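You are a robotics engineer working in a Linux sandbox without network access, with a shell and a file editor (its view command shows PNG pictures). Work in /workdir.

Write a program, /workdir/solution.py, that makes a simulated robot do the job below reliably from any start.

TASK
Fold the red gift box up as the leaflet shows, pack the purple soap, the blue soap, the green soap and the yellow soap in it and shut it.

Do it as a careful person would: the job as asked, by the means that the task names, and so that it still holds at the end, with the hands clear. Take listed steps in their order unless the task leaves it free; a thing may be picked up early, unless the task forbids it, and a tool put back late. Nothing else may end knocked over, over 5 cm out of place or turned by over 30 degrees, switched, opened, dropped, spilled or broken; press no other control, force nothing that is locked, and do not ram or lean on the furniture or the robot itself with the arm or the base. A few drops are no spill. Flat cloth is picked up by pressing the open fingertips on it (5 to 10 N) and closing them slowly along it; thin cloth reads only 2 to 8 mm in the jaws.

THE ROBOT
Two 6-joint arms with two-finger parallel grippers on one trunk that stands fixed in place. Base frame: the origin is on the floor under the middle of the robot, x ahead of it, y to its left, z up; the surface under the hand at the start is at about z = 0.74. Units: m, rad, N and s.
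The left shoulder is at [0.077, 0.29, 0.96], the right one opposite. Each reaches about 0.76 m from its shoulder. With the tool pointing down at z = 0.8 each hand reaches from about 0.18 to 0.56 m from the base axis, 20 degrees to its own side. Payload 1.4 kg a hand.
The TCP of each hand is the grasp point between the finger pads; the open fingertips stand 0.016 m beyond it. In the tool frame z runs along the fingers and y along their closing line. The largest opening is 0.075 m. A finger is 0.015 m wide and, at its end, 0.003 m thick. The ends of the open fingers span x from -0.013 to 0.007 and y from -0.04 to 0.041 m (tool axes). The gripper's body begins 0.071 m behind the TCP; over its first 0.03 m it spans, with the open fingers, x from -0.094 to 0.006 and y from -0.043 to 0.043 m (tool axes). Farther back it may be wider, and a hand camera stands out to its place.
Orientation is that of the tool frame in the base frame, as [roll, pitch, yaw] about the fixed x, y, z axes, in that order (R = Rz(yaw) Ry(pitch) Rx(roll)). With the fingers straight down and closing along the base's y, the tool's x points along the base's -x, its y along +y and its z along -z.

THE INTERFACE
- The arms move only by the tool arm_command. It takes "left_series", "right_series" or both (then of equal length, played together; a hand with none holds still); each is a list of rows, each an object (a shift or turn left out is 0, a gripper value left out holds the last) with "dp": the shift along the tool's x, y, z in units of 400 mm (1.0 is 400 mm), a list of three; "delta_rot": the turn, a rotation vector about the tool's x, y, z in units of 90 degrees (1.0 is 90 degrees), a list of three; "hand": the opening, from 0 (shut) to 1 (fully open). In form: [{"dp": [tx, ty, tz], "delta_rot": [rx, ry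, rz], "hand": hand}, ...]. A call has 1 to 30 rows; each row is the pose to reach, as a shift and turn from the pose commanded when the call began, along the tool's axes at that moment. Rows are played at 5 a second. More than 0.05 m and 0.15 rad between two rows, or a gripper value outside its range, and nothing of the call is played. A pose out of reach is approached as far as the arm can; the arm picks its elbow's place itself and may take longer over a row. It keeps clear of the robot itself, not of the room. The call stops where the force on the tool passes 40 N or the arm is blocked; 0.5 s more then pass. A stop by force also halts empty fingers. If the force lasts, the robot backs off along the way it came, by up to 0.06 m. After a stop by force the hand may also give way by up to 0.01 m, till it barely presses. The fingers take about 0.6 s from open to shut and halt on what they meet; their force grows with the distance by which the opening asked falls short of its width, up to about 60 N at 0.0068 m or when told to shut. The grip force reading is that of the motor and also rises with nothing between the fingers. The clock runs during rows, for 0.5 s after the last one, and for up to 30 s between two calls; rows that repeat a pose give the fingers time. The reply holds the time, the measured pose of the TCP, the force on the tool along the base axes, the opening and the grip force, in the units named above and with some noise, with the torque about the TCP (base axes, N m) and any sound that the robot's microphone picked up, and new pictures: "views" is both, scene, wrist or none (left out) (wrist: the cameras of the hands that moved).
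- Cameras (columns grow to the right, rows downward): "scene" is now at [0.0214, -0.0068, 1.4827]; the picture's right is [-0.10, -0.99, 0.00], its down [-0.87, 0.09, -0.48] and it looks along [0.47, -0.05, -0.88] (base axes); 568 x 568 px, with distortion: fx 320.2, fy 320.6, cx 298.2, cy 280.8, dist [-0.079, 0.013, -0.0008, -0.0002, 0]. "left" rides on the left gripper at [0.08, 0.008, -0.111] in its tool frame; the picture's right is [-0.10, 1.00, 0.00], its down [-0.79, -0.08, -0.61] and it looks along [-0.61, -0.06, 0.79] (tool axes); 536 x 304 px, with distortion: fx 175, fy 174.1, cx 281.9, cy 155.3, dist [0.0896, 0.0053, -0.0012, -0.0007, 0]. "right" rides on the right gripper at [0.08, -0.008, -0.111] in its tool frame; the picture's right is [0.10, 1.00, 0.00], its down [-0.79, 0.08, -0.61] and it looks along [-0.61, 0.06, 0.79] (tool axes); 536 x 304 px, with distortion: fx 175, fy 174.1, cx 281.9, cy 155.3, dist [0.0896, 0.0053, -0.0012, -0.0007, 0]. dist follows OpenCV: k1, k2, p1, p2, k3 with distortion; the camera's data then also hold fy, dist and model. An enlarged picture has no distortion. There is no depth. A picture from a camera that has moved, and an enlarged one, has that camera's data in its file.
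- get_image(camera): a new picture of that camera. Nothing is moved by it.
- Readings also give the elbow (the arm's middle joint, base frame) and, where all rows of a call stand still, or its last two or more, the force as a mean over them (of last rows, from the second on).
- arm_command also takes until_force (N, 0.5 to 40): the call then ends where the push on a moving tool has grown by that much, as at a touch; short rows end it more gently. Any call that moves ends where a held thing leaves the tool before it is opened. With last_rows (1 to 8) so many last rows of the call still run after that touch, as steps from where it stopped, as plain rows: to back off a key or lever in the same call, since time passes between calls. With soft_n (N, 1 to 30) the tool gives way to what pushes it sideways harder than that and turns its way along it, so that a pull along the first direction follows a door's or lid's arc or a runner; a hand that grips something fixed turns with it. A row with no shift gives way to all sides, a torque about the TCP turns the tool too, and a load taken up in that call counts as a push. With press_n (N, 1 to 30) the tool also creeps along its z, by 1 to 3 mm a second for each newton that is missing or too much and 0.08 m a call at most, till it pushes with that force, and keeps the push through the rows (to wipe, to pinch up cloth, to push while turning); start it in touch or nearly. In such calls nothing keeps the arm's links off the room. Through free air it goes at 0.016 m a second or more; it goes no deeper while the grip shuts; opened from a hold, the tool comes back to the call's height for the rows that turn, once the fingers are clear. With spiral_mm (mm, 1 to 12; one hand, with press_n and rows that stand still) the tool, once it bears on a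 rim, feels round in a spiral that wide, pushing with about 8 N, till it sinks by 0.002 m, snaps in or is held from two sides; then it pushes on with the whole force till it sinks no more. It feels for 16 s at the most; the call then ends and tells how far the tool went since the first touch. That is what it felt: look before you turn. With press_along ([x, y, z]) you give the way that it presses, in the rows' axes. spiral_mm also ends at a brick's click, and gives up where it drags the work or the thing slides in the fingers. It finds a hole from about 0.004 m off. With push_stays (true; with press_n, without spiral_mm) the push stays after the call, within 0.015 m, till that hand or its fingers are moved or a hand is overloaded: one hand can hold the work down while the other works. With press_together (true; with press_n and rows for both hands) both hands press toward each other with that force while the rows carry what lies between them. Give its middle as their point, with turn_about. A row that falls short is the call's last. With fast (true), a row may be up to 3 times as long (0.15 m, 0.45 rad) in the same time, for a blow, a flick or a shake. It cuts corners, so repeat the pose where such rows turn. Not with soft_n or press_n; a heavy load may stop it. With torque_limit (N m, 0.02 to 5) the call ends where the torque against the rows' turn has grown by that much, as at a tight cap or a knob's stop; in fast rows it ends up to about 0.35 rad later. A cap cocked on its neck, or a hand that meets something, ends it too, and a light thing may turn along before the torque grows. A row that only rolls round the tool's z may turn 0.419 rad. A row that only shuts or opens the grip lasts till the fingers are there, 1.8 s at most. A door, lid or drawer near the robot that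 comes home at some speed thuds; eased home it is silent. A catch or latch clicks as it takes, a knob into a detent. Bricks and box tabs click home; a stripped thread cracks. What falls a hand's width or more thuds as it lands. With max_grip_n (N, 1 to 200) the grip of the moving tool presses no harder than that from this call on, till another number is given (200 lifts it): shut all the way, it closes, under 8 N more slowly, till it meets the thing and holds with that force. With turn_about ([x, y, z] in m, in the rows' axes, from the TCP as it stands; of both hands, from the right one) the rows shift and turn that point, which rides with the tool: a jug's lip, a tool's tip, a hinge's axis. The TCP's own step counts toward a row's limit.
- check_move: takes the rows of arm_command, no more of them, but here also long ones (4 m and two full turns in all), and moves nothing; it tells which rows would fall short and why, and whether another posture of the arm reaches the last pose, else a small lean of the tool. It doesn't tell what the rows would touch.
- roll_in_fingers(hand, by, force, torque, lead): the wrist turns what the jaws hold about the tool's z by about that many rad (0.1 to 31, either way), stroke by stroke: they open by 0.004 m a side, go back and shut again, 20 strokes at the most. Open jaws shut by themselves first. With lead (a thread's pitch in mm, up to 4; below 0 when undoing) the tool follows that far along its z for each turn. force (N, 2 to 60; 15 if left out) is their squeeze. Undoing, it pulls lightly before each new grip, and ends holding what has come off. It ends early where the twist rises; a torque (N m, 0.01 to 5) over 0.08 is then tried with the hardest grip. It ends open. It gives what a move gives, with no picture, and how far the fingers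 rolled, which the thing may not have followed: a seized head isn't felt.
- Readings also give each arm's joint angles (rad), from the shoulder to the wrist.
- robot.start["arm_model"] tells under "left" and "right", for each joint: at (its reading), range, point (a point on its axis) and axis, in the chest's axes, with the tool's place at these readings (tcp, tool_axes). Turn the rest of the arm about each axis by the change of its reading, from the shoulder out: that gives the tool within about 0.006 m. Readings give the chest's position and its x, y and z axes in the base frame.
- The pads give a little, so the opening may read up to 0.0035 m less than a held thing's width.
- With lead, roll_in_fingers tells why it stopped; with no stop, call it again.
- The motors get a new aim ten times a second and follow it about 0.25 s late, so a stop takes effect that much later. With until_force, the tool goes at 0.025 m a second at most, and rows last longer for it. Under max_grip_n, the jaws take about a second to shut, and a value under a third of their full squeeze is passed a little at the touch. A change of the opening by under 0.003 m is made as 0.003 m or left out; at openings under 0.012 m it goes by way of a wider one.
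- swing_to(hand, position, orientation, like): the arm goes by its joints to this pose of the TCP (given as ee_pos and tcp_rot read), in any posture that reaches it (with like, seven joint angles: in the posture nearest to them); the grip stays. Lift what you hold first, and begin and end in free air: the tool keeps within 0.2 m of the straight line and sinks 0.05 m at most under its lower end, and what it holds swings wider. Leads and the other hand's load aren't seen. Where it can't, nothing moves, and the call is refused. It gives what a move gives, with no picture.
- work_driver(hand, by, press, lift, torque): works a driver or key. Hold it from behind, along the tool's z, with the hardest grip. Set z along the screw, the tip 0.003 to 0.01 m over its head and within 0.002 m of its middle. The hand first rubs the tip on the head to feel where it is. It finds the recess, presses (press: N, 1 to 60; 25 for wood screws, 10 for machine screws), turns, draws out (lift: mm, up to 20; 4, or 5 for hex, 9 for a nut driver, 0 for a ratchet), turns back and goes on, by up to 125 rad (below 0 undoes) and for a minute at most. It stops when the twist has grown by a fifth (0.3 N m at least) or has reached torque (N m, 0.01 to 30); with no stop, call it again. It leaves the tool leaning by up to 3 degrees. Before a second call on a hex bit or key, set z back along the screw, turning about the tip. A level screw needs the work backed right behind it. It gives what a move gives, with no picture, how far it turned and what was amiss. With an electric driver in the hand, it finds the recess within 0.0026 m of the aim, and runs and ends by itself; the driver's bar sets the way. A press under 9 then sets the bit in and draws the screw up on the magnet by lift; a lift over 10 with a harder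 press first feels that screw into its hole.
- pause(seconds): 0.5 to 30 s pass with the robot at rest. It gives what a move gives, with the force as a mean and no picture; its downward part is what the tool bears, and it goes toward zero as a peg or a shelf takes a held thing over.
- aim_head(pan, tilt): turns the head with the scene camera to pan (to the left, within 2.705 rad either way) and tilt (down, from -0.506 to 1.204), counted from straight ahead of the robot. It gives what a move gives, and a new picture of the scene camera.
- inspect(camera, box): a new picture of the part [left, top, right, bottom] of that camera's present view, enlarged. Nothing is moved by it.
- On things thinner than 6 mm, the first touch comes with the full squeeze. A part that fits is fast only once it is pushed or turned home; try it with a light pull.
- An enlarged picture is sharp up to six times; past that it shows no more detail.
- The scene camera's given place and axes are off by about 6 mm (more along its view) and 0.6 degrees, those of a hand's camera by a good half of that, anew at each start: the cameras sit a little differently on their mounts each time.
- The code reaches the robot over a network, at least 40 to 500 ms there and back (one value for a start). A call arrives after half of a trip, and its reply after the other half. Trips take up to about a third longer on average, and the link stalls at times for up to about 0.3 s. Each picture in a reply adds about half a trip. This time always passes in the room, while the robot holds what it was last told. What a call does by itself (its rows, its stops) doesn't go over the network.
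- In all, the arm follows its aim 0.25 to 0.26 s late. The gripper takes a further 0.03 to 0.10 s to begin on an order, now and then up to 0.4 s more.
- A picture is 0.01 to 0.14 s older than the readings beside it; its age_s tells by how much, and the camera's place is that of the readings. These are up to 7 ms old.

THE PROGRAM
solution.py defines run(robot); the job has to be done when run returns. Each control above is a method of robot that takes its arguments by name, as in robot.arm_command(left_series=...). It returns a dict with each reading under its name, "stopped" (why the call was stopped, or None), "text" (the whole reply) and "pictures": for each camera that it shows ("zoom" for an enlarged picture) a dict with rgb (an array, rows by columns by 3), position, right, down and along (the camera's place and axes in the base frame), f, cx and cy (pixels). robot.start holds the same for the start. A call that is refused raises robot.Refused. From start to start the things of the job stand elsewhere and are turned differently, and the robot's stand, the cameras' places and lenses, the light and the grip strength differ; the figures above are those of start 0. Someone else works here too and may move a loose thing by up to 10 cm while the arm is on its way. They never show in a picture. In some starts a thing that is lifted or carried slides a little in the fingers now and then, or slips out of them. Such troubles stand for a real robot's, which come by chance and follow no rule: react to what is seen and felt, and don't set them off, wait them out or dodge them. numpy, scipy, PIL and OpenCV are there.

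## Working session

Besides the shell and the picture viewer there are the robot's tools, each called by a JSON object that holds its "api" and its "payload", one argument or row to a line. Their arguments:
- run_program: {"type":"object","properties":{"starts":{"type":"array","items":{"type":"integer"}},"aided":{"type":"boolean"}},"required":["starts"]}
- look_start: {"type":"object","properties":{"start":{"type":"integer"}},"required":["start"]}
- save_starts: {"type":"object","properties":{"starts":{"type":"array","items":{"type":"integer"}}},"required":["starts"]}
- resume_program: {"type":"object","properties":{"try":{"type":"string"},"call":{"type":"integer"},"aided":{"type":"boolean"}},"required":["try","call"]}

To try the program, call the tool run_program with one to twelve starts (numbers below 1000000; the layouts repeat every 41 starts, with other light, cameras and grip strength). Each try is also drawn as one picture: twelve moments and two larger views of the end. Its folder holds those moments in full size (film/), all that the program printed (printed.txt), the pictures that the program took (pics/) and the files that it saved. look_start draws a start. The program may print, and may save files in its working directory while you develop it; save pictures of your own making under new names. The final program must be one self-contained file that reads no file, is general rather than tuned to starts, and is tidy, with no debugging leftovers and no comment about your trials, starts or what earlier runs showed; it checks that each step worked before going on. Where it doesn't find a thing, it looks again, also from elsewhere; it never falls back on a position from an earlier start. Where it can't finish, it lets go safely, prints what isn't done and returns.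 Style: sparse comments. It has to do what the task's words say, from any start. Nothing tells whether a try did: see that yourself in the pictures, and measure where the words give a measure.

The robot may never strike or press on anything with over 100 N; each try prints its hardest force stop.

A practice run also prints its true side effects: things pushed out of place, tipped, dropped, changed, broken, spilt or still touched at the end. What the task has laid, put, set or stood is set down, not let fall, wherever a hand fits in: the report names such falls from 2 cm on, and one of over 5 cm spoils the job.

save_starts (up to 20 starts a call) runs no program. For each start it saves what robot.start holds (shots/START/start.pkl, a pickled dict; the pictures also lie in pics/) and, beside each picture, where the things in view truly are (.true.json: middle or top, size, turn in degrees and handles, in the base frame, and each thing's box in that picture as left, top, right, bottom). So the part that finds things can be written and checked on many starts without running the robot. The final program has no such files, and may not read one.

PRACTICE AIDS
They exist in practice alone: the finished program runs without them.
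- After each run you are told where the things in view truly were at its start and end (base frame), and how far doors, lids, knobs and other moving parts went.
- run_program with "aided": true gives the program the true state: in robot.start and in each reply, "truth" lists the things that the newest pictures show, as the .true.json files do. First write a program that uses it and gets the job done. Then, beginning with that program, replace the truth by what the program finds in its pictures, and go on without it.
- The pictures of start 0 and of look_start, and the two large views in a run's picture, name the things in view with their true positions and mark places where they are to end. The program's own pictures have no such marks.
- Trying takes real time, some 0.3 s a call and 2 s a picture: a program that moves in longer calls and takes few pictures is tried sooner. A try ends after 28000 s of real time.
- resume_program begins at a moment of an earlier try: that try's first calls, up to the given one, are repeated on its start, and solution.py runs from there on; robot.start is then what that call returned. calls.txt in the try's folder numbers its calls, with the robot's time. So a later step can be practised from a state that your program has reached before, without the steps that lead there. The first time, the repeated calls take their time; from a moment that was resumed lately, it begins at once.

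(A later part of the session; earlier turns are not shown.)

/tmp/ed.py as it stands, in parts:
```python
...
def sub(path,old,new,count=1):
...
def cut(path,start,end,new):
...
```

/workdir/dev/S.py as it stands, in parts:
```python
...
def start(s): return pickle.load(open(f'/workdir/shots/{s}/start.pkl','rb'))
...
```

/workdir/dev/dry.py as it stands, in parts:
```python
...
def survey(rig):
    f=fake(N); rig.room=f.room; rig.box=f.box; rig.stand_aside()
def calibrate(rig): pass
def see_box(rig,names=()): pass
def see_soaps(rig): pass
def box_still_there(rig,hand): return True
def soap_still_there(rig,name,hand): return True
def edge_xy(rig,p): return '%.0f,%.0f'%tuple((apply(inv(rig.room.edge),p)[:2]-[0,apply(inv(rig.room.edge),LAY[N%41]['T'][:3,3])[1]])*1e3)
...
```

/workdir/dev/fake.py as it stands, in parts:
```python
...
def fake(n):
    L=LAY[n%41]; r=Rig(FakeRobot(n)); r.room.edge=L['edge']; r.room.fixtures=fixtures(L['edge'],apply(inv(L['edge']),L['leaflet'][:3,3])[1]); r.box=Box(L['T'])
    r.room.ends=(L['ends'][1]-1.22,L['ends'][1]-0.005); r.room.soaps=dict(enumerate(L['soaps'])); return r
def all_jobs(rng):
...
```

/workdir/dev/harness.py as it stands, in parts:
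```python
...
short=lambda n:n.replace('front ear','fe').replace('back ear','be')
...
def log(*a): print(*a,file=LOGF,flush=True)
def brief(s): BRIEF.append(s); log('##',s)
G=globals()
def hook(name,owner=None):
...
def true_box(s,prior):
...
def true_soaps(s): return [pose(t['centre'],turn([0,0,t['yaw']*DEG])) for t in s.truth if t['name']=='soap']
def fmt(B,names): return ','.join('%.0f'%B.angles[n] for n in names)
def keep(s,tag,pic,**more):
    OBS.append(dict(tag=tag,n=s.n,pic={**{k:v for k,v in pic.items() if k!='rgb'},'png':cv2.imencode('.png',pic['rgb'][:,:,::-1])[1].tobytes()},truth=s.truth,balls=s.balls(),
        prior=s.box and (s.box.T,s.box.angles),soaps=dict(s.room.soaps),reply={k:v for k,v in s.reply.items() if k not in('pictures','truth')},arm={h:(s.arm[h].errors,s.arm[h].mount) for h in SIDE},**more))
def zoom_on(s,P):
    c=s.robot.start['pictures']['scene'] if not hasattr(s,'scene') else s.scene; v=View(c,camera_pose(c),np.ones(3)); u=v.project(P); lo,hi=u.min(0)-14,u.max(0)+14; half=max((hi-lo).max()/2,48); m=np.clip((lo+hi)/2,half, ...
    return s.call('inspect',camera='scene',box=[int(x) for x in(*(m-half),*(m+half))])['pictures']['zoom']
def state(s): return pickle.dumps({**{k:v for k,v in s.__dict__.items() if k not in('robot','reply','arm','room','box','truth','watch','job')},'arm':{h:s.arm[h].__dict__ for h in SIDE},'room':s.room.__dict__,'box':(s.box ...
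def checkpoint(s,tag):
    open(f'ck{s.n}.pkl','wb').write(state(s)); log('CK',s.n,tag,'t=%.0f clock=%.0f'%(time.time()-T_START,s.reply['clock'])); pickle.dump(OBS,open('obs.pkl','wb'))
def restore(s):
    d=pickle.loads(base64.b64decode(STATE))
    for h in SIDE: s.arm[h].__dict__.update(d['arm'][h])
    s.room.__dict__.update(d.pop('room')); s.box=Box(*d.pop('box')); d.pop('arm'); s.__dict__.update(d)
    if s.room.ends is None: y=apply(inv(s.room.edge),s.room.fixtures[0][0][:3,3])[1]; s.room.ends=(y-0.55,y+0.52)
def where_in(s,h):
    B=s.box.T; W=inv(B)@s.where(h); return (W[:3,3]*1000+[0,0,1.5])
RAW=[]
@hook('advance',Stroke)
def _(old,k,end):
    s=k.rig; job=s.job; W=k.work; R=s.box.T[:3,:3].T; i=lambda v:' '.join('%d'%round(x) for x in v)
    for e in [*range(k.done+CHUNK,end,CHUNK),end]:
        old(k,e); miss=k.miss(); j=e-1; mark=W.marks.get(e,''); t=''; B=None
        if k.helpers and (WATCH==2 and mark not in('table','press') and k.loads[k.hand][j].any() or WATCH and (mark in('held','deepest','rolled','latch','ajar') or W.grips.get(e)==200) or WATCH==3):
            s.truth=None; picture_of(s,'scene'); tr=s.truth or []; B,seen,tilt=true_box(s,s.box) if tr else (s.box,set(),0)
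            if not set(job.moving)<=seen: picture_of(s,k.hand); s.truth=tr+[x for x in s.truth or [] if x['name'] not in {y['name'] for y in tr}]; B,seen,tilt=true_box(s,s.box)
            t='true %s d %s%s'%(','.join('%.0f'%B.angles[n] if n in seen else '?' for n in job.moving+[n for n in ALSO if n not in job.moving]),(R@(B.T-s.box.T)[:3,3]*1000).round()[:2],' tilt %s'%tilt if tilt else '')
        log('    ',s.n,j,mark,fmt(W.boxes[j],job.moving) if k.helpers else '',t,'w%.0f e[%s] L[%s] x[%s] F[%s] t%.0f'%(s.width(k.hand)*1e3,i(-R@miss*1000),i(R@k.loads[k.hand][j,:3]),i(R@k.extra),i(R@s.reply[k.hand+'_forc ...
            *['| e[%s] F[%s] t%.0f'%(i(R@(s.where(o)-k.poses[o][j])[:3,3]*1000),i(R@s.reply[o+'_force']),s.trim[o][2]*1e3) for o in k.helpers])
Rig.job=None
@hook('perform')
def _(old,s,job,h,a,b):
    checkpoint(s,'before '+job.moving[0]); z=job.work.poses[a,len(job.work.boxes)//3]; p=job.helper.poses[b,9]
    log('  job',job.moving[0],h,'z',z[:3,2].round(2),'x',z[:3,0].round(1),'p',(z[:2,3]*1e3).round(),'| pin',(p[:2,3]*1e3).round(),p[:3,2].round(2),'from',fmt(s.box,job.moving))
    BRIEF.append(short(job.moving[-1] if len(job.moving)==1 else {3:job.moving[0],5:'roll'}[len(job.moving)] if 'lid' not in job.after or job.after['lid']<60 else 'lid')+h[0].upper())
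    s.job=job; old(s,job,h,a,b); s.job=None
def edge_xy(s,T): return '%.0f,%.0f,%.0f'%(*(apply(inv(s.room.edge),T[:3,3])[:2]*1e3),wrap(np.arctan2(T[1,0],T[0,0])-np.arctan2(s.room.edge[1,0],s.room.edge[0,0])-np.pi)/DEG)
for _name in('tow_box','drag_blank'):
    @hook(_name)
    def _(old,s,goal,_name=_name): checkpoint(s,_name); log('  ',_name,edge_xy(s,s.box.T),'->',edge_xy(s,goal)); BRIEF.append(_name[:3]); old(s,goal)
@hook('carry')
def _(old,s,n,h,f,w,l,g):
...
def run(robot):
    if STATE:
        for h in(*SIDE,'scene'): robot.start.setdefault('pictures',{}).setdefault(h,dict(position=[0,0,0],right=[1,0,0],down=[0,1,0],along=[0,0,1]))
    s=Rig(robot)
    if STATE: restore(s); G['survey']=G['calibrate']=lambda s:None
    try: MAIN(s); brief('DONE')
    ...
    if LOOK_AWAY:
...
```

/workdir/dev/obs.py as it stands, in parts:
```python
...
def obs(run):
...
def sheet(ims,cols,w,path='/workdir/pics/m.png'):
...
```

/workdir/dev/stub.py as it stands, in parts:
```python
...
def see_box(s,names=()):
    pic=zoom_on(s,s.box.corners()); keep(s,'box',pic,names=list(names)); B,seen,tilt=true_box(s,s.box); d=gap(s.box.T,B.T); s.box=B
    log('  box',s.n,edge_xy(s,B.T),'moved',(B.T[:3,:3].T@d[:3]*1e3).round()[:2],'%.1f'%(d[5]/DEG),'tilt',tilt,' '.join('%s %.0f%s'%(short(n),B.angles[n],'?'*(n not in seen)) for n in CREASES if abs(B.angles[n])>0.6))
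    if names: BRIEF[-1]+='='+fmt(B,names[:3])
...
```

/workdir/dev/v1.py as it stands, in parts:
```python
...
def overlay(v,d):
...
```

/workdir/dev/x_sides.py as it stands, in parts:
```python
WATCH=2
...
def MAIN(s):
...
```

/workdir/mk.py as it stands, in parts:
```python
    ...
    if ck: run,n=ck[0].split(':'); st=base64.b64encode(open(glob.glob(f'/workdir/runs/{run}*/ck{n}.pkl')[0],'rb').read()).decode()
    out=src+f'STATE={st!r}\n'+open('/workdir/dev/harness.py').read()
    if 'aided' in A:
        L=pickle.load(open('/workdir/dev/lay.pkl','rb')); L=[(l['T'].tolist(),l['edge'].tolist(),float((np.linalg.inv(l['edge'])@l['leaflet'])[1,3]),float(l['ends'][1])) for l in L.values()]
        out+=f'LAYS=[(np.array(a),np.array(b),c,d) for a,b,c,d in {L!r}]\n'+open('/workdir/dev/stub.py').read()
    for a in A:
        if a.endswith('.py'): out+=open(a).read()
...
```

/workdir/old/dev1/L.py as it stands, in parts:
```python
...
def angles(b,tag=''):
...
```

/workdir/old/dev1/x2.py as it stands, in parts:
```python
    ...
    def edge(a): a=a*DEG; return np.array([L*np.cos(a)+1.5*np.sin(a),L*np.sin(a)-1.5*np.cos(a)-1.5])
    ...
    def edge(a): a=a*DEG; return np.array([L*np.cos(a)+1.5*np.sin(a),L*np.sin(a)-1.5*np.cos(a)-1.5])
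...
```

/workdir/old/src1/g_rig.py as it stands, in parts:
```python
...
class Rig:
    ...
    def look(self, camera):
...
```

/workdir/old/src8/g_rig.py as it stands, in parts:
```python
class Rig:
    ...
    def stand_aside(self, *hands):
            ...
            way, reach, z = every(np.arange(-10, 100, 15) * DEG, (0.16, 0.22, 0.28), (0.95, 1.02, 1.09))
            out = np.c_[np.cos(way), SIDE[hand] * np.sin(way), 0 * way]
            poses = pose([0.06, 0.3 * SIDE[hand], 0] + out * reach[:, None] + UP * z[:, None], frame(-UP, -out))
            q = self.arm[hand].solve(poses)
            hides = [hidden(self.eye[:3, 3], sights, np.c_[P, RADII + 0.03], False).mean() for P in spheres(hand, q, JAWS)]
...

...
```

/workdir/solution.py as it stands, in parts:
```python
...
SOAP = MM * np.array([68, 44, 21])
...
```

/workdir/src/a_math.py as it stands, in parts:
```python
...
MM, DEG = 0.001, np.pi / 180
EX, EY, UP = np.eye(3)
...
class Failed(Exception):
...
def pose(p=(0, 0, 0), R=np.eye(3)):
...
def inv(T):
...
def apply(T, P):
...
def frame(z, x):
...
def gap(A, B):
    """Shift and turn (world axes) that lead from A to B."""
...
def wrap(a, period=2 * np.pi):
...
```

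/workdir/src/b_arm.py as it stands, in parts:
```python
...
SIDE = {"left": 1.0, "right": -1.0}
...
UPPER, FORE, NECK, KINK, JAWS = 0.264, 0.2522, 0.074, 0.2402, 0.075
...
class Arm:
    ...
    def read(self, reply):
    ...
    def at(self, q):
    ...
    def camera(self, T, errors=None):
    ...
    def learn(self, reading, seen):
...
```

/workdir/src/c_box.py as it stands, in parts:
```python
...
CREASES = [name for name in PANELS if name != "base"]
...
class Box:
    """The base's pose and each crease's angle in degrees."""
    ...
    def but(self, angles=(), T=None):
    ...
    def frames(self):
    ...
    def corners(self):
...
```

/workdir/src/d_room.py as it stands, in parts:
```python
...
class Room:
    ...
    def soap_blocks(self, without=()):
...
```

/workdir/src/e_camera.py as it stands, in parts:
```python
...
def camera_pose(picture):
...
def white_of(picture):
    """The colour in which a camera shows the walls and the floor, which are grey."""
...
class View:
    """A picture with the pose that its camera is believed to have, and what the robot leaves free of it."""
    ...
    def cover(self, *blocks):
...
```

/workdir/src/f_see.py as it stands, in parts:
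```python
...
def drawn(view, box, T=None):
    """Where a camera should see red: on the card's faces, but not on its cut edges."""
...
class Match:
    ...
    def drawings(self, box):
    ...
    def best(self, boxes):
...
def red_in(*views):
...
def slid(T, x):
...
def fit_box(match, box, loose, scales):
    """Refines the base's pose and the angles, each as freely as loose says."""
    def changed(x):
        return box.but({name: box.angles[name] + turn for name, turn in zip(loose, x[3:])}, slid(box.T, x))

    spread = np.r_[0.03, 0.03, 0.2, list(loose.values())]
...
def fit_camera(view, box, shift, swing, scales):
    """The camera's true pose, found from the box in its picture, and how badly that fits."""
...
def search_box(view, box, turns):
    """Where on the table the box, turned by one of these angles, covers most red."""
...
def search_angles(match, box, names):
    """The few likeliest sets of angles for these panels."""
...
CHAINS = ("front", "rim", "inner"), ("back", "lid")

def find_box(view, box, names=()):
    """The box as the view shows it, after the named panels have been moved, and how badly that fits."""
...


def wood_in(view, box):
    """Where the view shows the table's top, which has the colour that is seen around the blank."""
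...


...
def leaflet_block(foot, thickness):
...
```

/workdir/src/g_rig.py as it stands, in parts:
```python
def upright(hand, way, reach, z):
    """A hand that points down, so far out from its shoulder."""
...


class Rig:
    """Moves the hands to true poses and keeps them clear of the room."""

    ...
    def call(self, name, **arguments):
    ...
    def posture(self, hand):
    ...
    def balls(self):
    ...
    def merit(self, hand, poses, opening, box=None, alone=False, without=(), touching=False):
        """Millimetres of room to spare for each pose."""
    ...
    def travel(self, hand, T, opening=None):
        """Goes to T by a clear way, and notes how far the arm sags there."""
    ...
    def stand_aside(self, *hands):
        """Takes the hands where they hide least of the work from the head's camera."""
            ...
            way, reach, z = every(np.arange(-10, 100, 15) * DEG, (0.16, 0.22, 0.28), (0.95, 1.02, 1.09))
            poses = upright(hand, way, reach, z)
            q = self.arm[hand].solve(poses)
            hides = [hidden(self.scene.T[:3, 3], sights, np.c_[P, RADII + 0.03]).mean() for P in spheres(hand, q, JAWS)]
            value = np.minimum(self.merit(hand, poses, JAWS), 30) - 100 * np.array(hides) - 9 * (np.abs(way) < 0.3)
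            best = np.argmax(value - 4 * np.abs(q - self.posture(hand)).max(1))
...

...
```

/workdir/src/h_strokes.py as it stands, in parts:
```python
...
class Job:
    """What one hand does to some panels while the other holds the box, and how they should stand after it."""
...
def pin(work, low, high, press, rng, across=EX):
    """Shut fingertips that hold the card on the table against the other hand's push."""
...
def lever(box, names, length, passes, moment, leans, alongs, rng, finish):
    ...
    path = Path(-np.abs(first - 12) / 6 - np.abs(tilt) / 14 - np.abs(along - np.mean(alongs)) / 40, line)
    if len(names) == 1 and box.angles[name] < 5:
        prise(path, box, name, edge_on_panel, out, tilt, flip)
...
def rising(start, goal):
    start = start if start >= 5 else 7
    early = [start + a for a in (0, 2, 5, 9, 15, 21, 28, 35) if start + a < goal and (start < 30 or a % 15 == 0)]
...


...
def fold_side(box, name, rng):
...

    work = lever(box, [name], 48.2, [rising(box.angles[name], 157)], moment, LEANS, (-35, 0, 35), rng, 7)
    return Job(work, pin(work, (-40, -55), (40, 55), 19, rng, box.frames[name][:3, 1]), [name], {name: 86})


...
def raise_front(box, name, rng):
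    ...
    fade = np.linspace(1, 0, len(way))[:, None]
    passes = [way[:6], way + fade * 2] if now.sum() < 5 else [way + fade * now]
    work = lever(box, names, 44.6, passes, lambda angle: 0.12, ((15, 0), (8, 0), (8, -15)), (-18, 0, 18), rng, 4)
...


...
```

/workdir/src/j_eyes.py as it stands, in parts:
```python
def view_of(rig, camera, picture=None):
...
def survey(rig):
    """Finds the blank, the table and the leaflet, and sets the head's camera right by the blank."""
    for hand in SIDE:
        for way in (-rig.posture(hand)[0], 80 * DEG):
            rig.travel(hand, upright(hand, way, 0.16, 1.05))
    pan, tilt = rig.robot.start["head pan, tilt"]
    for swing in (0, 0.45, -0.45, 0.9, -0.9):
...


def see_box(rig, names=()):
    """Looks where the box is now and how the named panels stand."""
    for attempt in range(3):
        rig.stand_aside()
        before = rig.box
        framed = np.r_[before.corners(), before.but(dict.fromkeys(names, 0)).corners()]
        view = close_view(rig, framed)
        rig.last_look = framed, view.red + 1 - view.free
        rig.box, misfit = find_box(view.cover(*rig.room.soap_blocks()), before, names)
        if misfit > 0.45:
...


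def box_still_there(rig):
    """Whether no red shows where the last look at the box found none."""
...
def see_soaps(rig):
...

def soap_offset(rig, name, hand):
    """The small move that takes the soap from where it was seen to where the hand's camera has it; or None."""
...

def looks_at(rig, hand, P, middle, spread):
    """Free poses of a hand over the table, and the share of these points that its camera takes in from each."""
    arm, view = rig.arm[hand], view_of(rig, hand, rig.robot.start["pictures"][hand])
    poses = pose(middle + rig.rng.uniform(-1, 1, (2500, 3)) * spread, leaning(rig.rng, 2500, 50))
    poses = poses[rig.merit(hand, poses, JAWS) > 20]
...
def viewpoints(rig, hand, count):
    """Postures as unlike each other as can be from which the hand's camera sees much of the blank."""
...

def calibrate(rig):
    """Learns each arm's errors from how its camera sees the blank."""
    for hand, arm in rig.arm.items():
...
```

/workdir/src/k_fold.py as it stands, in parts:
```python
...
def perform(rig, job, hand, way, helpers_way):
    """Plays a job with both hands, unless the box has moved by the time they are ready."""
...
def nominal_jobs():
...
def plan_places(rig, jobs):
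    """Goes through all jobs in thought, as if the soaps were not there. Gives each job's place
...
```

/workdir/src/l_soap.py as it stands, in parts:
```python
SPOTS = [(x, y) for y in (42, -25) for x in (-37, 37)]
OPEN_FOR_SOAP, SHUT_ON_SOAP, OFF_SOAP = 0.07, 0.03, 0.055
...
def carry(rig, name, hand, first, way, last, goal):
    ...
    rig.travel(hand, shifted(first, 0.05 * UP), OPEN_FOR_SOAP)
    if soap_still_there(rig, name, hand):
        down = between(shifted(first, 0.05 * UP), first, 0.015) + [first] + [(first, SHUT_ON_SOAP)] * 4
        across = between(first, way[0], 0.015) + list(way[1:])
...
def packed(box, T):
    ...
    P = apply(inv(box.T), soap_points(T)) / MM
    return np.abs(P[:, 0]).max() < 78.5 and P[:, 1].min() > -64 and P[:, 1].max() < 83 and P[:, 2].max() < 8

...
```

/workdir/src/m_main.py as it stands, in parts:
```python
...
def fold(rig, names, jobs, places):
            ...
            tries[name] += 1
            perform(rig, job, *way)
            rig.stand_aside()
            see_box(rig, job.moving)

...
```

```bash
cd /workdir; cat > /tmp/e.py <<'E'
exec(open('/workdir/dev/ed.py').read())
f='/workdir/src/j_eyes.py'
sub(f,'''        for way in (-rig.posture(hand)[0], 80 * DEG):
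            rig.travel(hand, upright(hand, way, 0.16, 1.05))
''','''        for way in (rig.posture(hand)[0], -1.4):
            rig.travel(hand, rig.arm[hand].at([way, -0.45, 1.8, 1.42, np.pi / 2, 0]))
''')
cut(f,'def calibrate',None,'''def calibrate(rig, hand):
    """Learns an arm's errors from how its camera sees the blank."""
    arm = rig.arm[hand]
    for attempt in range(3):
        arm.views, arm.errors = [], 0 * arm.errors
        for T in viewpoints(rig, hand, 8):
            rig.travel(hand, T, JAWS)
            view = view_of(rig, hand).cover(*rig.room.soap_blocks())
            seen, misfit = fit_camera(view, rig.box, 0.015, 0.06, (16, 16, 8, 8, 4, 2, 1, 1))
            if misfit < 0.15:
                arm.learn(arm.read(rig.reply), seen)
        rig.stand_aside(hand)
        if not box_still_there(rig):
            look(rig)
        elif len(arm.views) > 3:
            return
    raise Failed(f"the {hand} hand's camera does not show the blank well")
''')
sub(f,'def soap_offset','''def look(rig, names=()):
    see_box(rig, names)
    see_soaps(rig)


def soap_offset''')
f='/workdir/src/g_rig.py'
cut(f,'def upright','class Rig','')
sub(f,'''            poses = upright(hand, way, reach, z)
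''','''            out = np.c_[np.cos(way), SIDE[hand] * np.sin(way), 0 * way]
            poses = pose([0.06, 0.3 * SIDE[hand], 0] + out * reach[:, None] + UP * z[:, None], frame(-UP, -out))
''')
sub(f,"value = np.minimum(self.merit(hand, poses, JAWS), 30) - 100 * np.array(hides) - 9 * (np.abs(way) < 0.3)",
"merit = self.merit(hand, poses, JAWS)\n            value = np.minimum(merit, 15) - 200 * (merit < 2) - 100 * np.array(hides) - 9 * (np.abs(way) < 0.3)")
f='/workdir/src/l_soap.py'
sub(f,'''    if soap_still_there(rig, name, hand):
''','''    offset = soap_offset(rig, name, hand)
    if offset is not None:
        first = offset @ first
''')
sub(f,"SPOTS = [(x, y) for y in (42, -25) for x in (-37, 37)]","SPOTS = [(x, y) for y in (42, -25) for x in (-40, 40)]")
sub(f,"np.abs(P[:, 0]).max() < 78.5","np.abs(P[:, 0]).max() < 82")
f='/workdir/src/m_main.py'
sub(f,'''            rig.stand_aside()
            see_box(rig, job.moving)
''','''            look(rig, list(job.after))
''')
sub(f,'''    calibrate(rig)
''','''    look(rig)
    for hand in SIDE:
        calibrate(rig, hand)
''')
f='/workdir/src/h_strokes.py'
sub(f,"    return Job(work, pin(work, (-40, -55), (40, 55), 19, rng, box.frames[name][:3, 1]), [name], {name: 86})",
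"""    after = {name: 86, "front ear" + name[-1]: -32, "back ear" + name[-1]: -32}
    return Job(work, pin(work, (-40, -55), (40, 55), 19, rng, box.frames[name][:3, 1]), [name], after)""")
f='/workdir/dev/harness.py'
cut(f,'def keep(s','def state(s)','''def keep(s,tag,pic,**more):
    OBS.append(dict(tag=tag,n=s.n,pic={**{k:v for k,v in pic.items() if k!='rgb'},'png':cv2.imencode('.png',pic['rgb'][:,:,::-1])[1].tobytes()},truth=s.truth,balls=s.balls(),skew=s.skew,white=s.white,room=pickle.dumps(s.room.__dict__),
        prior=s.box and (s.box.T,s.box.angles),reply={k:v for k,v in s.reply.items() if k not in('pictures','truth')},arm={h:(s.arm[h].errors,s.arm[h].mount) for h in SIDE},**more))
TAG=['survey',()]
@hook('view_of')
def _(old,s,camera,picture=None):
    if picture is not None and camera!='scene': return old(s,camera,picture)
    picture=picture or picture_of(s,camera)
    keep(s,TAG[0],picture,camera=camera,names=TAG[1]); return old(s,camera,picture)
def picture_of(s,camera): return s.call('get_image',camera=camera)['pictures'][camera]
def tagged(name,tag):
    @hook(name)
    def _(old,s,*a):
        was=TAG[:]; TAG[:]=tag,a[0] if a else ()
        try: return old(s,*a)
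        finally: TAG[:]=was
for _a in(('see_box','box'),('see_soaps','soaps'),('box_still_there','still'),('soap_offset','hover'),('calibrate','cal')): tagged(*_a)
Rig.world=np.eye(4)
@hook('survey')
def _(old,s):
    old(s); r=s.room; f=inv(r.edge)@r.leaflet[0][0]
    if s.truth: s.world=s.box.T@inv(true_box(s,s.box)[0].T)
    log('survey edge %.0f %.1f deep %.0f ends %.0f %.0f leaflet %.0f %.0f'%(r.edge[:3,3]@r.edge[:3,0]*1e3,np.arctan2(r.edge[1,0],r.edge[0,0])/DEG,r.deep*1e3,r.ends[0]*1e3,r.ends[1]*1e3,f[0,3]*1e3-100,f[1,3]*1e3),'skew',(gap(np.eye(4),s.skew)*1e3).round(),'world',(gap(inv(s.world)@s.box.T,s.box.T)*1e3).round())
@hook('find_box')
def _(old,*a): r=old(*a); TAG.append(r[1]); return r
@hook('see_box')
def _(old,s,names=()):
    was=s.box; mf=[]; keepf=G['find_box']
    def fb(*a): r=keepf(*a); mf.append(round(r[1],2)); return r
    G['find_box']=fb
    try: old(s,names)
    finally: G['find_box']=keepf
    B=s.box; d=gap(was.T,B.T); X,seen,tilt=true_box(s,B) if s.truth else (B,set(),0); e=gap(s.world@X.T,B.T)
    log('  box',s.n,edge_xy(s,B.T),'moved',(B.T[:3,:3].T@d[:3]*1e3).round()[:2],'%.1f'%(d[5]/DEG),'err',(e[:2]*1e3).round(),'%.1f'%(e[5]/DEG),mf,'tilt %s'%tilt if tilt else '',' '.join('%s %.0f%s'%(short(n),B.angles[n],'/%.0f'%X.angles[n] if n in seen else '') for n in CREASES if max(abs(B.angles[n]),abs(X.angles[n]))>1))
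    if names: BRIEF[-1]+='='+fmt(B,names[:3] if 'side' not in names[0] else names[:1])
    bad=[short(n)+'%.0f/%.0f'%(B.angles[n],X.angles[n]) for n in seen if abs(B.angles[n]-X.angles[n])>9]
    if bad: brief('VIS[%s]'%' '.join(bad))
@hook('see_soaps')
def _(old,s):
    was=dict(s.room.soaps); old(s); S=true_soaps(s) if s.truth else []
    for n,T in s.room.soaps.items():
        m=np.linalg.norm(gap(was[n],T)[:2]) if n in was else 1; U=min(S+[T@pose([1,0,0])],key=lambda U:np.linalg.norm((s.world@U)[:2,3]-T[:2,3])); e=gap(s.world@U,T)
        if m>0.006 or 0.006<np.linalg.norm(e[:3])<0.9: log('  soap',n,edge_xy(s,T),'moved %.0f'%(m*1e3),'err',(e[:3]*1e3).round(),'%.0f'%(wrap(e[5],np.pi)/DEG),[t['tilt'] for t in s.truth or [] if t['name']=='soap' and t['tilt']])
@hook('box_still_there')
def _(old,s):
    r=old(s)
    if not r: brief('boxmoved')
    return r
@hook('soap_offset')
def _(old,s,n,h):
    r=old(s,n,h); T=s.room.soaps[n]
    if r is None: brief('soapgone')
    else: d=gap(T,r@T); log('     offset',(T[:3,:3].T@d[:3]*1e3).round()[:2],'%.0f'%(d[5]/DEG))
    return r
CALS=[]
@hook('fit_camera')
def _(old,*a): r=old(*a); CALS.append(round(r[1],2)); return r
@hook('calibrate')
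def _(old,s,h):
    CALS.clear(); old(s,h); a=s.arm[h]
    log('cal',h,len(a.views),(a.errors[:6]/DEG).round(1),(a.errors[6:9]*1e3).round(1),(a.errors[12:]*1e3).round(1),'res',*[round(1e3*np.linalg.norm((a.camera(r)@inv(a.mount)-v@inv(a.mount))[:3,3]),1) for r,v in a.views],'mf',*CALS)
    brief('cal%d'%len(a.views))
''')
sub(f,"@hook('find_box')\ndef _(old,*a): r=old(*a); TAG.append(r[1]); return r\n","")
sub(f,"if k not in('robot','reply','arm','room','box','truth','watch','job')},","if k not in('robot','reply','arm','room','box','truth','watch','job','scene','last_look')},'scene':{k:s.scene.__dict__[k] for k in('T','f','centre','dist','size')},")
cut(f,"    s.room.__dict__.update(d.pop('room'))","def where_in","""    s.room.__dict__.update(d.pop('room')); s.box=Box(*d.pop('box')); d.pop('arm'); s.scene=View.__new__(View); s.scene.__dict__.update(d.pop('scene')); s.__dict__.update(d)
""")
sub(f,"G['survey']=G['calibrate']=lambda s:None","G['survey']=G['calibrate']=lambda *a:None")
sub(f,"(R@(B.T-s.box.T)[:3,3]*1000)","(R@(s.world@B.T-s.box.T)[:3,3]*1000)")
sub(f,"if k.helpers and (WATCH==2","if k.helpers and AIDED and (WATCH==2")
sub(f,"    s=Rig(robot)\n","    G['AIDED']='truth' in robot.start; s=Rig(robot)\n")
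sub(f,"dict(position=[0,0,0],right=[1,0,0],down=[0,1,0],along=[0,0,1]))","dict(position=[0,0,0],right=[1,0,0],down=[0,1,0],along=[0,0,1],rgb=np.uint8(np.random.rand(8,8,3)*200)))")
f='/workdir/mk.py'
cut(f,"    if 'aided' in A:","    for a in A:","")
f='/workdir/src/j_eyes.py'
sub(f,'''    arm, view = rig.arm[hand], view_of(rig, hand, rig.robot.start["pictures"][hand])
''','''    arm, view = rig.arm[hand], view_of(rig, hand)
''')
E
python /tmp/e.py; cat dev/x_sides.py; cat > dev/v5.py <<'E'
# box angles in recorded pictures of run 073 (old format): prior chain from nominal
exec(open('/workdir/dev/v1.py').read().split("if __name__")[0])
AFTER={'side':lambda n:{n:86,'front ear'+n[-1]:-32,'back ear'+n[-1]:-32},'front ear':lambda n:{n:77},'front':lambda n:{'front':40,'rim':15,'inner':2}}
ims=[]
for run in sys.argv[1:]:
    O=obs(run); s=int(run.split('start')[1]); w=white_of(O[0]['pic']); L=LAY[s%41]
    o=O[2]; v=View(o['pic'],camera_pose(o['pic']),w,o['balls']); T,mf=fit_camera(v,Box(L['T']),0.008,0.01,(8,4,2,1,1)); skew=inv(v.T)@T; B=Box(L['T']); print(run)
    foot=L['edge']@pose([0.343,apply(inv(L['edge']),L['leaflet'][:3,3])[1],0])
    for o in O:
        if o['tag']!='box': continue
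        t0=time.time(); v=View(o['pic'],camera_pose(o['pic'])@skew,w,o['balls']).cover(leaflet_block(foot,0.02),*[(T,SOAP/2) for T in o['soaps'].values()]); names=o['names']
        after={} if not names else {"front": 89.4, "rim": 85, "inner": 94, "front ear+": 90, "front ear-": 90,"side+": 89, "side-": 89} if len(names)==5 else AFTER[names[0].rstrip('+-')](names[0])
        B,mf=find_box(v,B.but(after,o['prior'][0]),list(after)); e=gap(o['T'],B.T) if o['T'] is not None else np.zeros(6)
        print('  ',[short(n) for n in names[:1]],(e[:2]*1e3).round(),'%.1f mf %.2f'%(e[5]/DEG,mf),' '.join('%s %.0f%s'%(short(n),B.angles[n],'/%.0f'%o['A'][n] if n in o['A'] else '') for n in CREASES if abs(B.angles[n])>0.6 or abs(o['A'].get(n,0))>2),'%.1fs'%(time.time()-t0))
    ims.append(overlay(v,drawn(v,B)))
sheet(ims,3,568)
E
export OMP_NUM_THREADS=1 OPENBLAS_NUM_THREADS=1; python dev/v5.py 073_start0 073_start9 073_start3 073_start4 073_start16 073_start26
```

```text
WATCH=2
@hook('perform')
def _(old,s,job,h,a,b):
    roll='side+' in job.after and 'rim' in job.after
    G.update(CHUNK=1 if roll else 99,WATCH=2,ALSO=['front ear+','front ear-','side+','side-'] if roll else []); old(s,job,h,a,b)
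    if roll: s.rolled=True
@hook('folded')
def _(old,s,name,tries): return tries>0 if name=='inner' else old(s,name,tries)
def MAIN(s):
    survey(s); calibrate(s); jobs=nominal_jobs(); places,passed=plan_places(s,jobs); clear_the_table(s,passed,places['lid'][:3,3])
    fold(s,list(places)[:6],jobs,places); checkpoint(s,'end')
073_start0
   [] [-1. -0.] 0.5 mf 0.07  0.2s
   [] [-2.  0.] 0.2 mf 0.05  0.2s
   [] [-2. -1.] 0.2 mf 0.03  0.2s
   [] [-2. -0.] 0.2 mf 0.06  0.2s
   ['side+'] [-1. -0.] 0.0 mf 0.05 side+ 3 be+ -4/0 0.4s
   ['side+'] [-2. -0.] 0.8 mf 0.03 side+ 2 fe+ 1/0 be+ -3/0 0.4s
   ['side+'] [-1. -1.] 0.7 mf 0.01 side+ 88 fe+ -37/-37 be+ -36/-37 0.4s
   [] [-2. -1.] 0.1 mf 0.03 side+ 80/79 fe+ -28/-25 be+ -37/-37 0.2s
   [] [-2. -1.] 0.0 mf 0.02 side+ 76/76 fe+ -22/-21 be+ -36/-37 0.2s
   ['side-'] [-3. -1.] 0.9 mf 0.03 side+ 80/80 fe+ -26/-26 be+ -36 fe- -2 be- -1 0.4s
   ['side-'] [-3. -1.] 0.8 mf 0.02 side+ 80/80 fe+ -28/-28 be+ -36 fe- -1 0.4s
   ['side-'] [-3. -0.] 0.8 mf 0.02 side+ 81/81 fe+ -30/-30 be+ -35 side- 89 fe- -38 be- -38 0.4s
   ['fe+'] [-2. -1.] 0.8 mf 0.01 side+ 83/82 fe+ 72/72 be+ -35 side- 89 fe- -38 be- -39 0.3s
   ['fe-'] [-3. -1.] 0.8 mf 0.02 side+ 82/82 fe+ 73/72 be+ -36/-36 side- 82 fe- -36/-35 be- -38 0.3s
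   [] [-2. -1.] -0.0 mf 0.03 side+ 84/83 fe+ 72/72 be+ -37 side- 82/82 fe- -36/-35 be- -38 0.2s
   ['fe-'] [-3. -1.] -0.0 mf 0.02 side+ 84/83 fe+ 72/72 be+ -37 side- 82/82 fe- 80/79 be- -39 0.3s
   ['front'] [-2. -1.] 0.8 mf 0.02 front -3/0 rim -10/-0 inner 19/-0 side+ 83/83 fe+ 73/72 be+ -36 side- 82/82 fe- 80/79 be- -38 1.2s
   ['front'] [-3. -1.] 0.8 mf 0.02 front -4/0 rim -7/-0 inner 16/-0 side+ 83/83 fe+ 73/72 be+ -36 side- 82/82 fe- 79/79 be- -38 1.2s
   ['front'] [-3. -1.] -0.1 mf 0.03 front -1/0 rim -18/-0 inner 25/-0 side+ 83/83 fe+ 73/72 be+ -36 side- 82/82 fe- 79/79 be- -38 1.2s
   ['front'] [-3. -1.] 0.8 mf 0.03 front 3/2 rim 19/22 inner -1/0 side+ 83/83 fe+ 73/72 be+ -36/-36 side- 82/82 fe- 80/79 be- -38 1.2s
   ['front'] [-3. -1.] 0.8 mf 0.03 rim 23/20 inner -4/2 side+ 83/83 fe+ 72/72 be+ -36/-36 side- 82/82 fe- 79/79 be- -38 1.2s
073_start9
   ['side+'] [-1.  0.] -0.5 mf 0.03 side+ 16/16 fe+ 1 be+ -32/0 0.4s
   ['side+'] [ 0. -0.] -0.2 mf 0.03 side+ 87 fe+ -22 be+ -31/-25 0.4s
   ['side-'] [1. 0.] -0.4 mf 0.01 side+ 87/87 fe+ -22 be+ -31/-25 side- 85/85 fe- -36/-34 be- -33/-34 0.4s
   ['fe+'] [1. 1.] -0.7 mf 0.02 side+ 87/88 fe+ -2 be+ -31/-24 side- 85/85 fe- -36/-34 be- -33/-34 0.3s
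   ['fe+'] [1. 1.] -0.6 mf 0.03 side+ 82/82 fe+ 76/75 be+ -31/-24 side- 84/85 fe- -36/-34 be- -33/-34 0.3s
   [] [ 0. -0.] 0.2 mf 0.03 side+ 81/82 fe+ 75 be+ -31/-24 side- 85/85 fe- -35 be- -34/-34 0.2s
   ['fe-'] [ 0. -0.] 0.1 mf 0.04 side+ 81/82 fe+ 75 be+ -31/-24 side- 82/81 fe- 79/79 be- -34/-34 0.3s
   ['front'] [-0. -0.] 0.3 mf 0.05 front 3 rim 9 inner 11/1 side+ 81 fe+ 74/75 be+ -31/-24 side- 81 fe- 79 be- -34/-34 1.1s
   ['front'] [-0. -1.] 0.3 mf 0.03 front 6 rim 1/25 inner 15/1 side+ 81 fe+ 74/75 be+ -31/-24 side- 85 fe- 76 be- -34/-34 1.1s
073_start3
   [] [-0. -0.] -0.2 mf 0.03  0.2s
   [] [-0. -1.] -0.2 mf 0.06  0.2s
   ['side+'] [-0.  0.] -0.2 mf 0.01 side+ 91/90 fe+ -40/-40 be+ -39/-40 0.4s
   [] [-1. -1.] -0.0 mf 0.02 side+ 90 fe+ -40/-40 be+ -39 0.2s
   ['side-'] [-0. -0.] -0.1 mf 0.01 side+ 89 fe+ -39/-40 be+ -39 side- 89 fe- -36 be- -35/-35 0.4s
   [] [-1. -0.] 0.6 mf 0.01 side+ 90/90 fe+ -39/-40 be+ -39 side- 89 fe- -36 be- -36 0.2s
   ['fe+'] [-1. -0.] 0.6 mf 0.02 side+ 84/84 fe+ 77/77 be+ -40 side- 88 fe- -36 be- -36 0.3s
   ['fe-'] [-0. -0.] -0.1 mf 0.01 side+ 84/84 fe+ 78/77 be+ -41 side- 82 fe- 79 be- -36 0.3s
   ['front'] [-0. -1.] -0.3 mf 0.01 front -6/0 rim 22/-0 inner -9/-0 side+ 84/84 fe+ 78/77 be+ -41 side- 82 fe- 78 be- -36 1.1s
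   ['front'] [-0. -1.] -0.3 mf 0.01 front -4/0 rim 7/-0 inner 3/-0 side+ 84/84 fe+ 78/77 be+ -41 side- 82 fe- 78 be- -36 1.1s
   ['front'] [-0. -1.] -0.4 mf 0.02 front 30/34 rim 36/30 inner 0/3 side+ 82/82 fe+ 78/77 be+ -41 side- 82 fe- 78 be- -36 1.1s
   ['front'] [-1. -0.] -0.2 mf 0.23 front 56/51 rim 44/57 inner 43/35 side+ 85 fe+ 78/87 be+ -36 side- 88 fe- 82 be- -36/-35 1.1s
073_start4
   [] [-0. -1.] 0.3 mf 0.04  0.2s
   [] [ 0. -1.] 0.1 mf 0.06  0.2s
   [] [ 0. -1.] 0.0 mf 0.05  0.2s
   ['side+'] [-0. -1.] 0.1 mf 0.06 side+ 4/0 fe+ -2/0 be+ -10/0 0.4s
   ['side+'] [ 0. -1.] -0.5 mf 0.06 side+ 3/0 fe+ -2/0 be+ -10 0.4s
   ['side+'] [ 0. -1.] -0.2 mf 0.04 side+ 1/0 be+ -10/0 0.4s
   ['side+'] [ 0. -1.] 0.0 mf 0.05 side+ 2/1 fe+ -2/0 be+ -4 0.4s
   ['side+'] [ 1. -1.] -0.0 mf 0.04 side+ 6 be+ -1 0.4s
073_start16
   [] [-0. -0.] -0.2 mf 0.05  0.2s
   [] [-0. -0.] -0.0 mf 0.06  0.2s
   [] [-1. -0.] -0.0 mf 0.08  0.2s
   [] [-1.  0.] 0.1 mf 0.06  0.2s
   ['side+'] [0. 1.] 0.1 mf 0.07 side+ 5 fe+ -1 be+ -3/0 0.4s
   ['side+'] [-0. -0.] -0.3 mf 0.04 side+ 86 fe+ -38 be+ -34/-37 0.4s
   ['side-'] [ 1. -1.] -0.3 mf 0.02 side+ 85/86 fe+ -38 be+ -35/-37 side- 81/80 fe- -25/-25 be- -25/-25 0.4s
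   ['fe+'] [ 0. -1.] -0.3 mf 0.04 side+ 81/82 fe+ -39 be+ -36/-37 side- 81/80 fe- -25/-25 be- -25/-25 0.3s
   [] [-0. -0.] -0.2 mf 0.05 side+ 81/82 fe+ -37 be+ -36/-37 side- 81/81 fe- -25/-25 be- -25/-25 0.2s
   ['fe-'] [ 0. -0.] -0.2 mf 0.05 side+ 81 fe+ -36/-37 be+ -36/-37 side- 79/79 fe- 78 be- -25/-25 0.3s
   ['front'] [-0. -0.] -0.2 mf 0.03 front 1 rim -16/-0 inner 19/-0 side+ 81 fe+ -36/-37 be+ -36/-37 side- 79 fe- 78 be- -24/-25 1.1s
   ['front'] [ 0. -0.] -0.3 mf 0.04 front 3 rim -6/-0 inner -2/-0 side+ 81 fe+ -36/-37 be+ -36/-37 side- 81 fe- 72 be- -24/-25 1.1s
073_start26
   [] [-1.  1.] -0.8 mf 0.03  0.2s
   [] [-1.  1.] -0.3 mf 0.03  0.2s
   [] [-2.  1.] -0.6 mf 0.09  0.2s
   [] [-2.  1.] -0.8 mf 0.05  0.2s
   ['side+'] [-1.  1.] -0.3 mf 0.03 side+ 91/91 fe+ -40/-39 be+ -38/-39 0.4s
   ['side-'] [-1.  1.] -0.8 mf 0.03 side+ 90/91 fe+ -40 be+ -37/-39 side- 89/90 fe- -40 be- -39/-38 0.4s
   ['fe+'] [-1.  1.] -0.8 mf 0.02 side+ 88/88 fe+ 76 be+ -38/-39 side- 89/90 fe- -39 be- -40/-38 0.3s
   [] [-1.  0.] -0.0 mf 0.02 side+ 87/88 fe+ 75 be+ -39/-39 side- 90/90 fe- -39 be- -39/-38 0.2s
   ['fe-'] [-0.  1.] -0.0 mf 0.03 side+ 87/88 fe+ 75 be+ -39/-39 side- 90/89 fe- -40 be- -39/-38 0.3s
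   ['front'] [-0.  0.] -0.1 mf 0.03 front -1 inner 3 side+ 88 fe+ 75 be+ -39/-39 side- 90 fe- -39 be- -39 1.1s
   ['front'] [-1.  0.] -0.1 mf 0.02 front -2 rim -3 inner 9 side+ 87 fe+ 75 be+ -39/-39 side- 90 fe- -39 be- -39/-38 1.1s
   ['front'] [-0.  0.] -0.1 mf 0.03 front -4 rim 5 inner 4 side+ 88/88 fe+ 74 be+ -39/-39 side- 90 fe- -38 be- -39/-38 1.1s
   ['front'] [-1. -0.] -0.1 mf 0.03 front 27 rim 35 inner 7 side+ 82/82 fe+ 74 be+ -39/-39 side- 90/89 fe- -38 be- -39/-38 1.1s
   ['front'] [-1. -0.] -0.9 mf 0.05 front 50 rim 81 inner 11 side+ 89 fe+ 75 be+ -39/-39 side- 84 fe- -37 be- -40 1.1s
```

```bash
cd /workdir; cat > /tmp/e.py <<'E'
exec(open('/workdir/dev/ed.py').read())
f='/workdir/src/f_see.py'
cut(f,'def find_box','def wood_in','''def find_box(view, box, earlier):
    """The box as the view shows it, and how badly that fits. Some panels may still stand as they did earlier."""
    match = red_in(view)
    box = match.best([box.but(earlier), box])
    box = match.best([fit_box(match, X, {}, (16, 8, 4)) for X in (box, search_box(view, box, np.arange(-4, 5) * 0.1))])
    groups = [next((chain for chain in CHAINS if name in chain), (name,)) for name in earlier]
    for group in sorted(set(groups), key=groups.index):
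        box = match.best([fit_box(match, X, dict.fromkeys(group, 8), (8, 4)) for X in search_angles(match, box, group)])
    box = fit_box(match, box, {name: 5 if name in earlier else 2 for name in CREASES if name in earlier or box.angles[name]}, (4, 2, 2))
    return box, match.misfit(match.drawings(box))


''')
sub(f,'''        return box.but({name: box.angles[name] + turn for name, turn in zip(loose, x[3:])}, slid(box.T, x))
''','''        angles = {name: max(box.angles[name] + turn, -60 * ("ear" in name)) for name, turn in zip(loose, x[3:])}
        return box.but(angles, slid(box.T, x))
''')
f='/workdir/src/j_eyes.py'
sub(f,'''def see_box(rig, names=()):
    """Looks where the box is now and how the named panels stand."""''','''def see_box(rig, earlier=()):
    """Looks where the box is now, and how the panels stand whose earlier angles are given."""''')
sub(f,"before.but(dict.fromkeys(names, 0)).corners()","before.but(earlier).corners()")
sub(f,"before, names)","before, earlier)")
sub(f,'''def look(rig, names=()):
    see_box(rig, names)''','''def look(rig, earlier=()):
    see_box(rig, earlier)''')
f='/workdir/src/m_main.py'
sub(f,'''            perform(rig, job, *way)
            look(rig, list(job.after))
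''','''            earlier = {name: rig.box.angles[name] for name in job.after}
            perform(rig, job, *way)
            look(rig, earlier)
''')
f='/workdir/src/h_strokes.py'
sub(f,"if len(names) == 1 and box.angles[name] < 5:","if len(names) == 1 and box.angles[name] < 9:")
sub(f,"start = start if start >= 5 else 7","start = start if start >= 9 else 7")
sub(f,"if now.sum() < 5 else","if now.sum() < 12 else")
f='/workdir/dev/harness.py'
sub(f,"    if names: BRIEF[-1]+='='+fmt(B,names[:3] if 'side' not in names[0] else names[:1])","    names=list(names)\n    if names: BRIEF[-1]+='='+fmt(B,names[:3] if 'side' not in names[0] else names[:1])")
f='/workdir/dev/x_sides.py'
cut(f,"def MAIN",None,'''def MAIN(s):
    survey(s); look(s)
    for h in SIDE: calibrate(s,h)
    jobs=nominal_jobs(); places,passed=plan_places(s,jobs); clear_the_table(s,passed,places['lid'][:3,3])
    fold(s,list(places)[:6],jobs,places); checkpoint(s,'end')
''')
f='/workdir/dev/v5.py'
sub(f,"find_box(v,B.but(after,o['prior'][0]),list(after))","find_box(v,B.but(after,o['prior'][0]),{n:B.angles[n] for n in after})")
E
python /tmp/e.py; export OMP_NUM_THREADS=1 OPENBLAS_NUM_THREADS=1; python dev/v5.py 073_start0 073_start9 073_start4 073_start26 | grep -E "front|side\+'" | cut -c1-110; sed -i 's/^def calibrate(rig): pass/def calibrate(rig,hand): pass/; s/^def box_still_there(rig,hand)/def box_still_there(rig)/; s/^def soap_still_there(rig,name,hand): return True/def soap_offset(rig,name,hand): return np.eye(4)/; s/rig.box=f.box; rig.stand_aside()/rig.box=f.box; rig.scene=view_of(rig,"scene",rig.robot.start["pictures"]["scene"]); rig.stand_aside()/; s/^def see_box(rig,names=()): pass/def see_box(rig,names=()): rig.stand_aside()/' dev/dry.py; sed -i "s/r.room.ends=(L/r.room.deep=0.53; r.room.ends=(L/"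 dev/fake.py; python dev/dry.py 3; python mk.py dev/x_sides.py
```

```text
   ['side+'] [-1. -0.] 0.0 mf 0.04 side+ 2 fe+ 1/0 be+ -5/0 0.4s
   ['side+'] [-1. -0.] 0.8 mf 0.03 side+ 2 fe+ 1/0 be+ -3/0 0.4s
   ['side+'] [-1. -1.] 0.7 mf 0.01 side+ 88 fe+ -37/-37 be+ -36/-37 0.4s
   ['front'] [-2. -1.] 0.9 mf 0.02 inner 1/-0 side+ 84/83 fe+ 72/72 be+ -36 side- 82/82 fe- 80/79 be- -38 1.1s
   ['front'] [-3. -1.] 0.9 mf 0.03 rim 1/-0 side+ 84/83 fe+ 72/72 be+ -36 side- 82/82 fe- 79/79 be- -38 1.1s
   ['front'] [-3. -1.] -0.0 mf 0.02 inner 1/-0 side+ 84/83 fe+ 72/72 be+ -37 side- 81/82 fe- 79/79 be- -38 1.1
   ['front'] [-3. -1.] 0.8 mf 0.03 front 4/2 rim 10/22 inner 7/0 side+ 84/83 fe+ 72/72 be+ -36/-36 side- 82/82
   ['front'] [-3. -1.] 0.7 mf 0.03 rim 10/20 inner 10/2 side+ 83/83 fe+ 72/72 be+ -36/-36 side- 82/82 fe- 79/7
   ['side+'] [-1. -0.] -0.5 mf 0.03 side+ 15/16 fe+ 2 0.4s
   ['side+'] [ 0. -0.] -0.2 mf 0.03 side+ 87 fe+ -21 be+ -32/-25 0.4s
   ['front'] [ 0. -0.] 0.2 mf 0.04 front 2 rim 4 inner 15/1 side+ 81 fe+ 75/75 be+ -32/-24 side- 82 fe- 79 be-
   ['front'] [-0. -1.] 0.3 mf 0.04 front 7 rim 7/25 inner 18/1 side+ 81 fe+ 74/75 be+ -32/-24 side- 85 fe- 76 
   ['side+'] [-0. -1.] 0.1 mf 0.05 side+ 1/0 fe+ -2/0 be+ -9/0 0.4s
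   ['side+'] [ 0. -1.] -0.5 mf 0.07 side+ 1/0 fe+ -1/0 be+ -12 0.4s
   ['side+'] [ 1. -1.] -0.2 mf 0.04 be+ -10/0 0.3s
   ['side+'] [ 0. -1.] 0.0 mf 0.05 side+ 2/1 fe+ -2/0 be+ -6 0.4s
   ['side+'] [ 1. -1.] 0.0 mf 0.04 side+ 6 be+ 2 0.3s
   ['side+'] [-1.  1.] -0.4 mf 0.03 side+ 91/91 fe+ -41/-39 be+ -38/-39 0.4s
   ['front'] [-0.  0.] -0.1 mf 0.03 inner 4 side+ 88 fe+ 75 be+ -39/-39 side- 90 fe- -39 be- -39 1.0s
   ['front'] [-1.  0.] -0.0 mf 0.03 inner 3 side+ 87 fe+ 75 be+ -39/-39 side- 90 fe- -39 be- -39/-38 1.0s
   ['front'] [-1.  0.] -0.0 mf 0.03 rim 3 side+ 88/88 fe+ 75 be+ -39/-39 side- 90 fe- -39 be- -39/-38 1.1s
   ['front'] [-1.  0.] -0.1 mf 0.04 front 29 rim 25 inner 15 side+ 82/82 fe+ 74 be+ -39/-39 side- 90/89 fe- -3
   ['front'] [-1. -0.] -0.9 mf 0.05 front 50 rim 92 side+ 89 fe+ 75 be+ -38/-39 side- 84 fe- -37 be- -39 1.1s
3 park0L(45,484;14/14/0) drag[170,0] side+L side-R fe+L tow[95,0] fe-L frontL frontL be-R tow[120,225] be+R wing+L wing-R flapR backR PACK1L(;21/21/0) PACK2R(;43/35/15) PACK0L(;14/26/15) draw3 PACK3L(;28/16/22) backR OK | rows 1822 calls 263 29s
2366 lines
```

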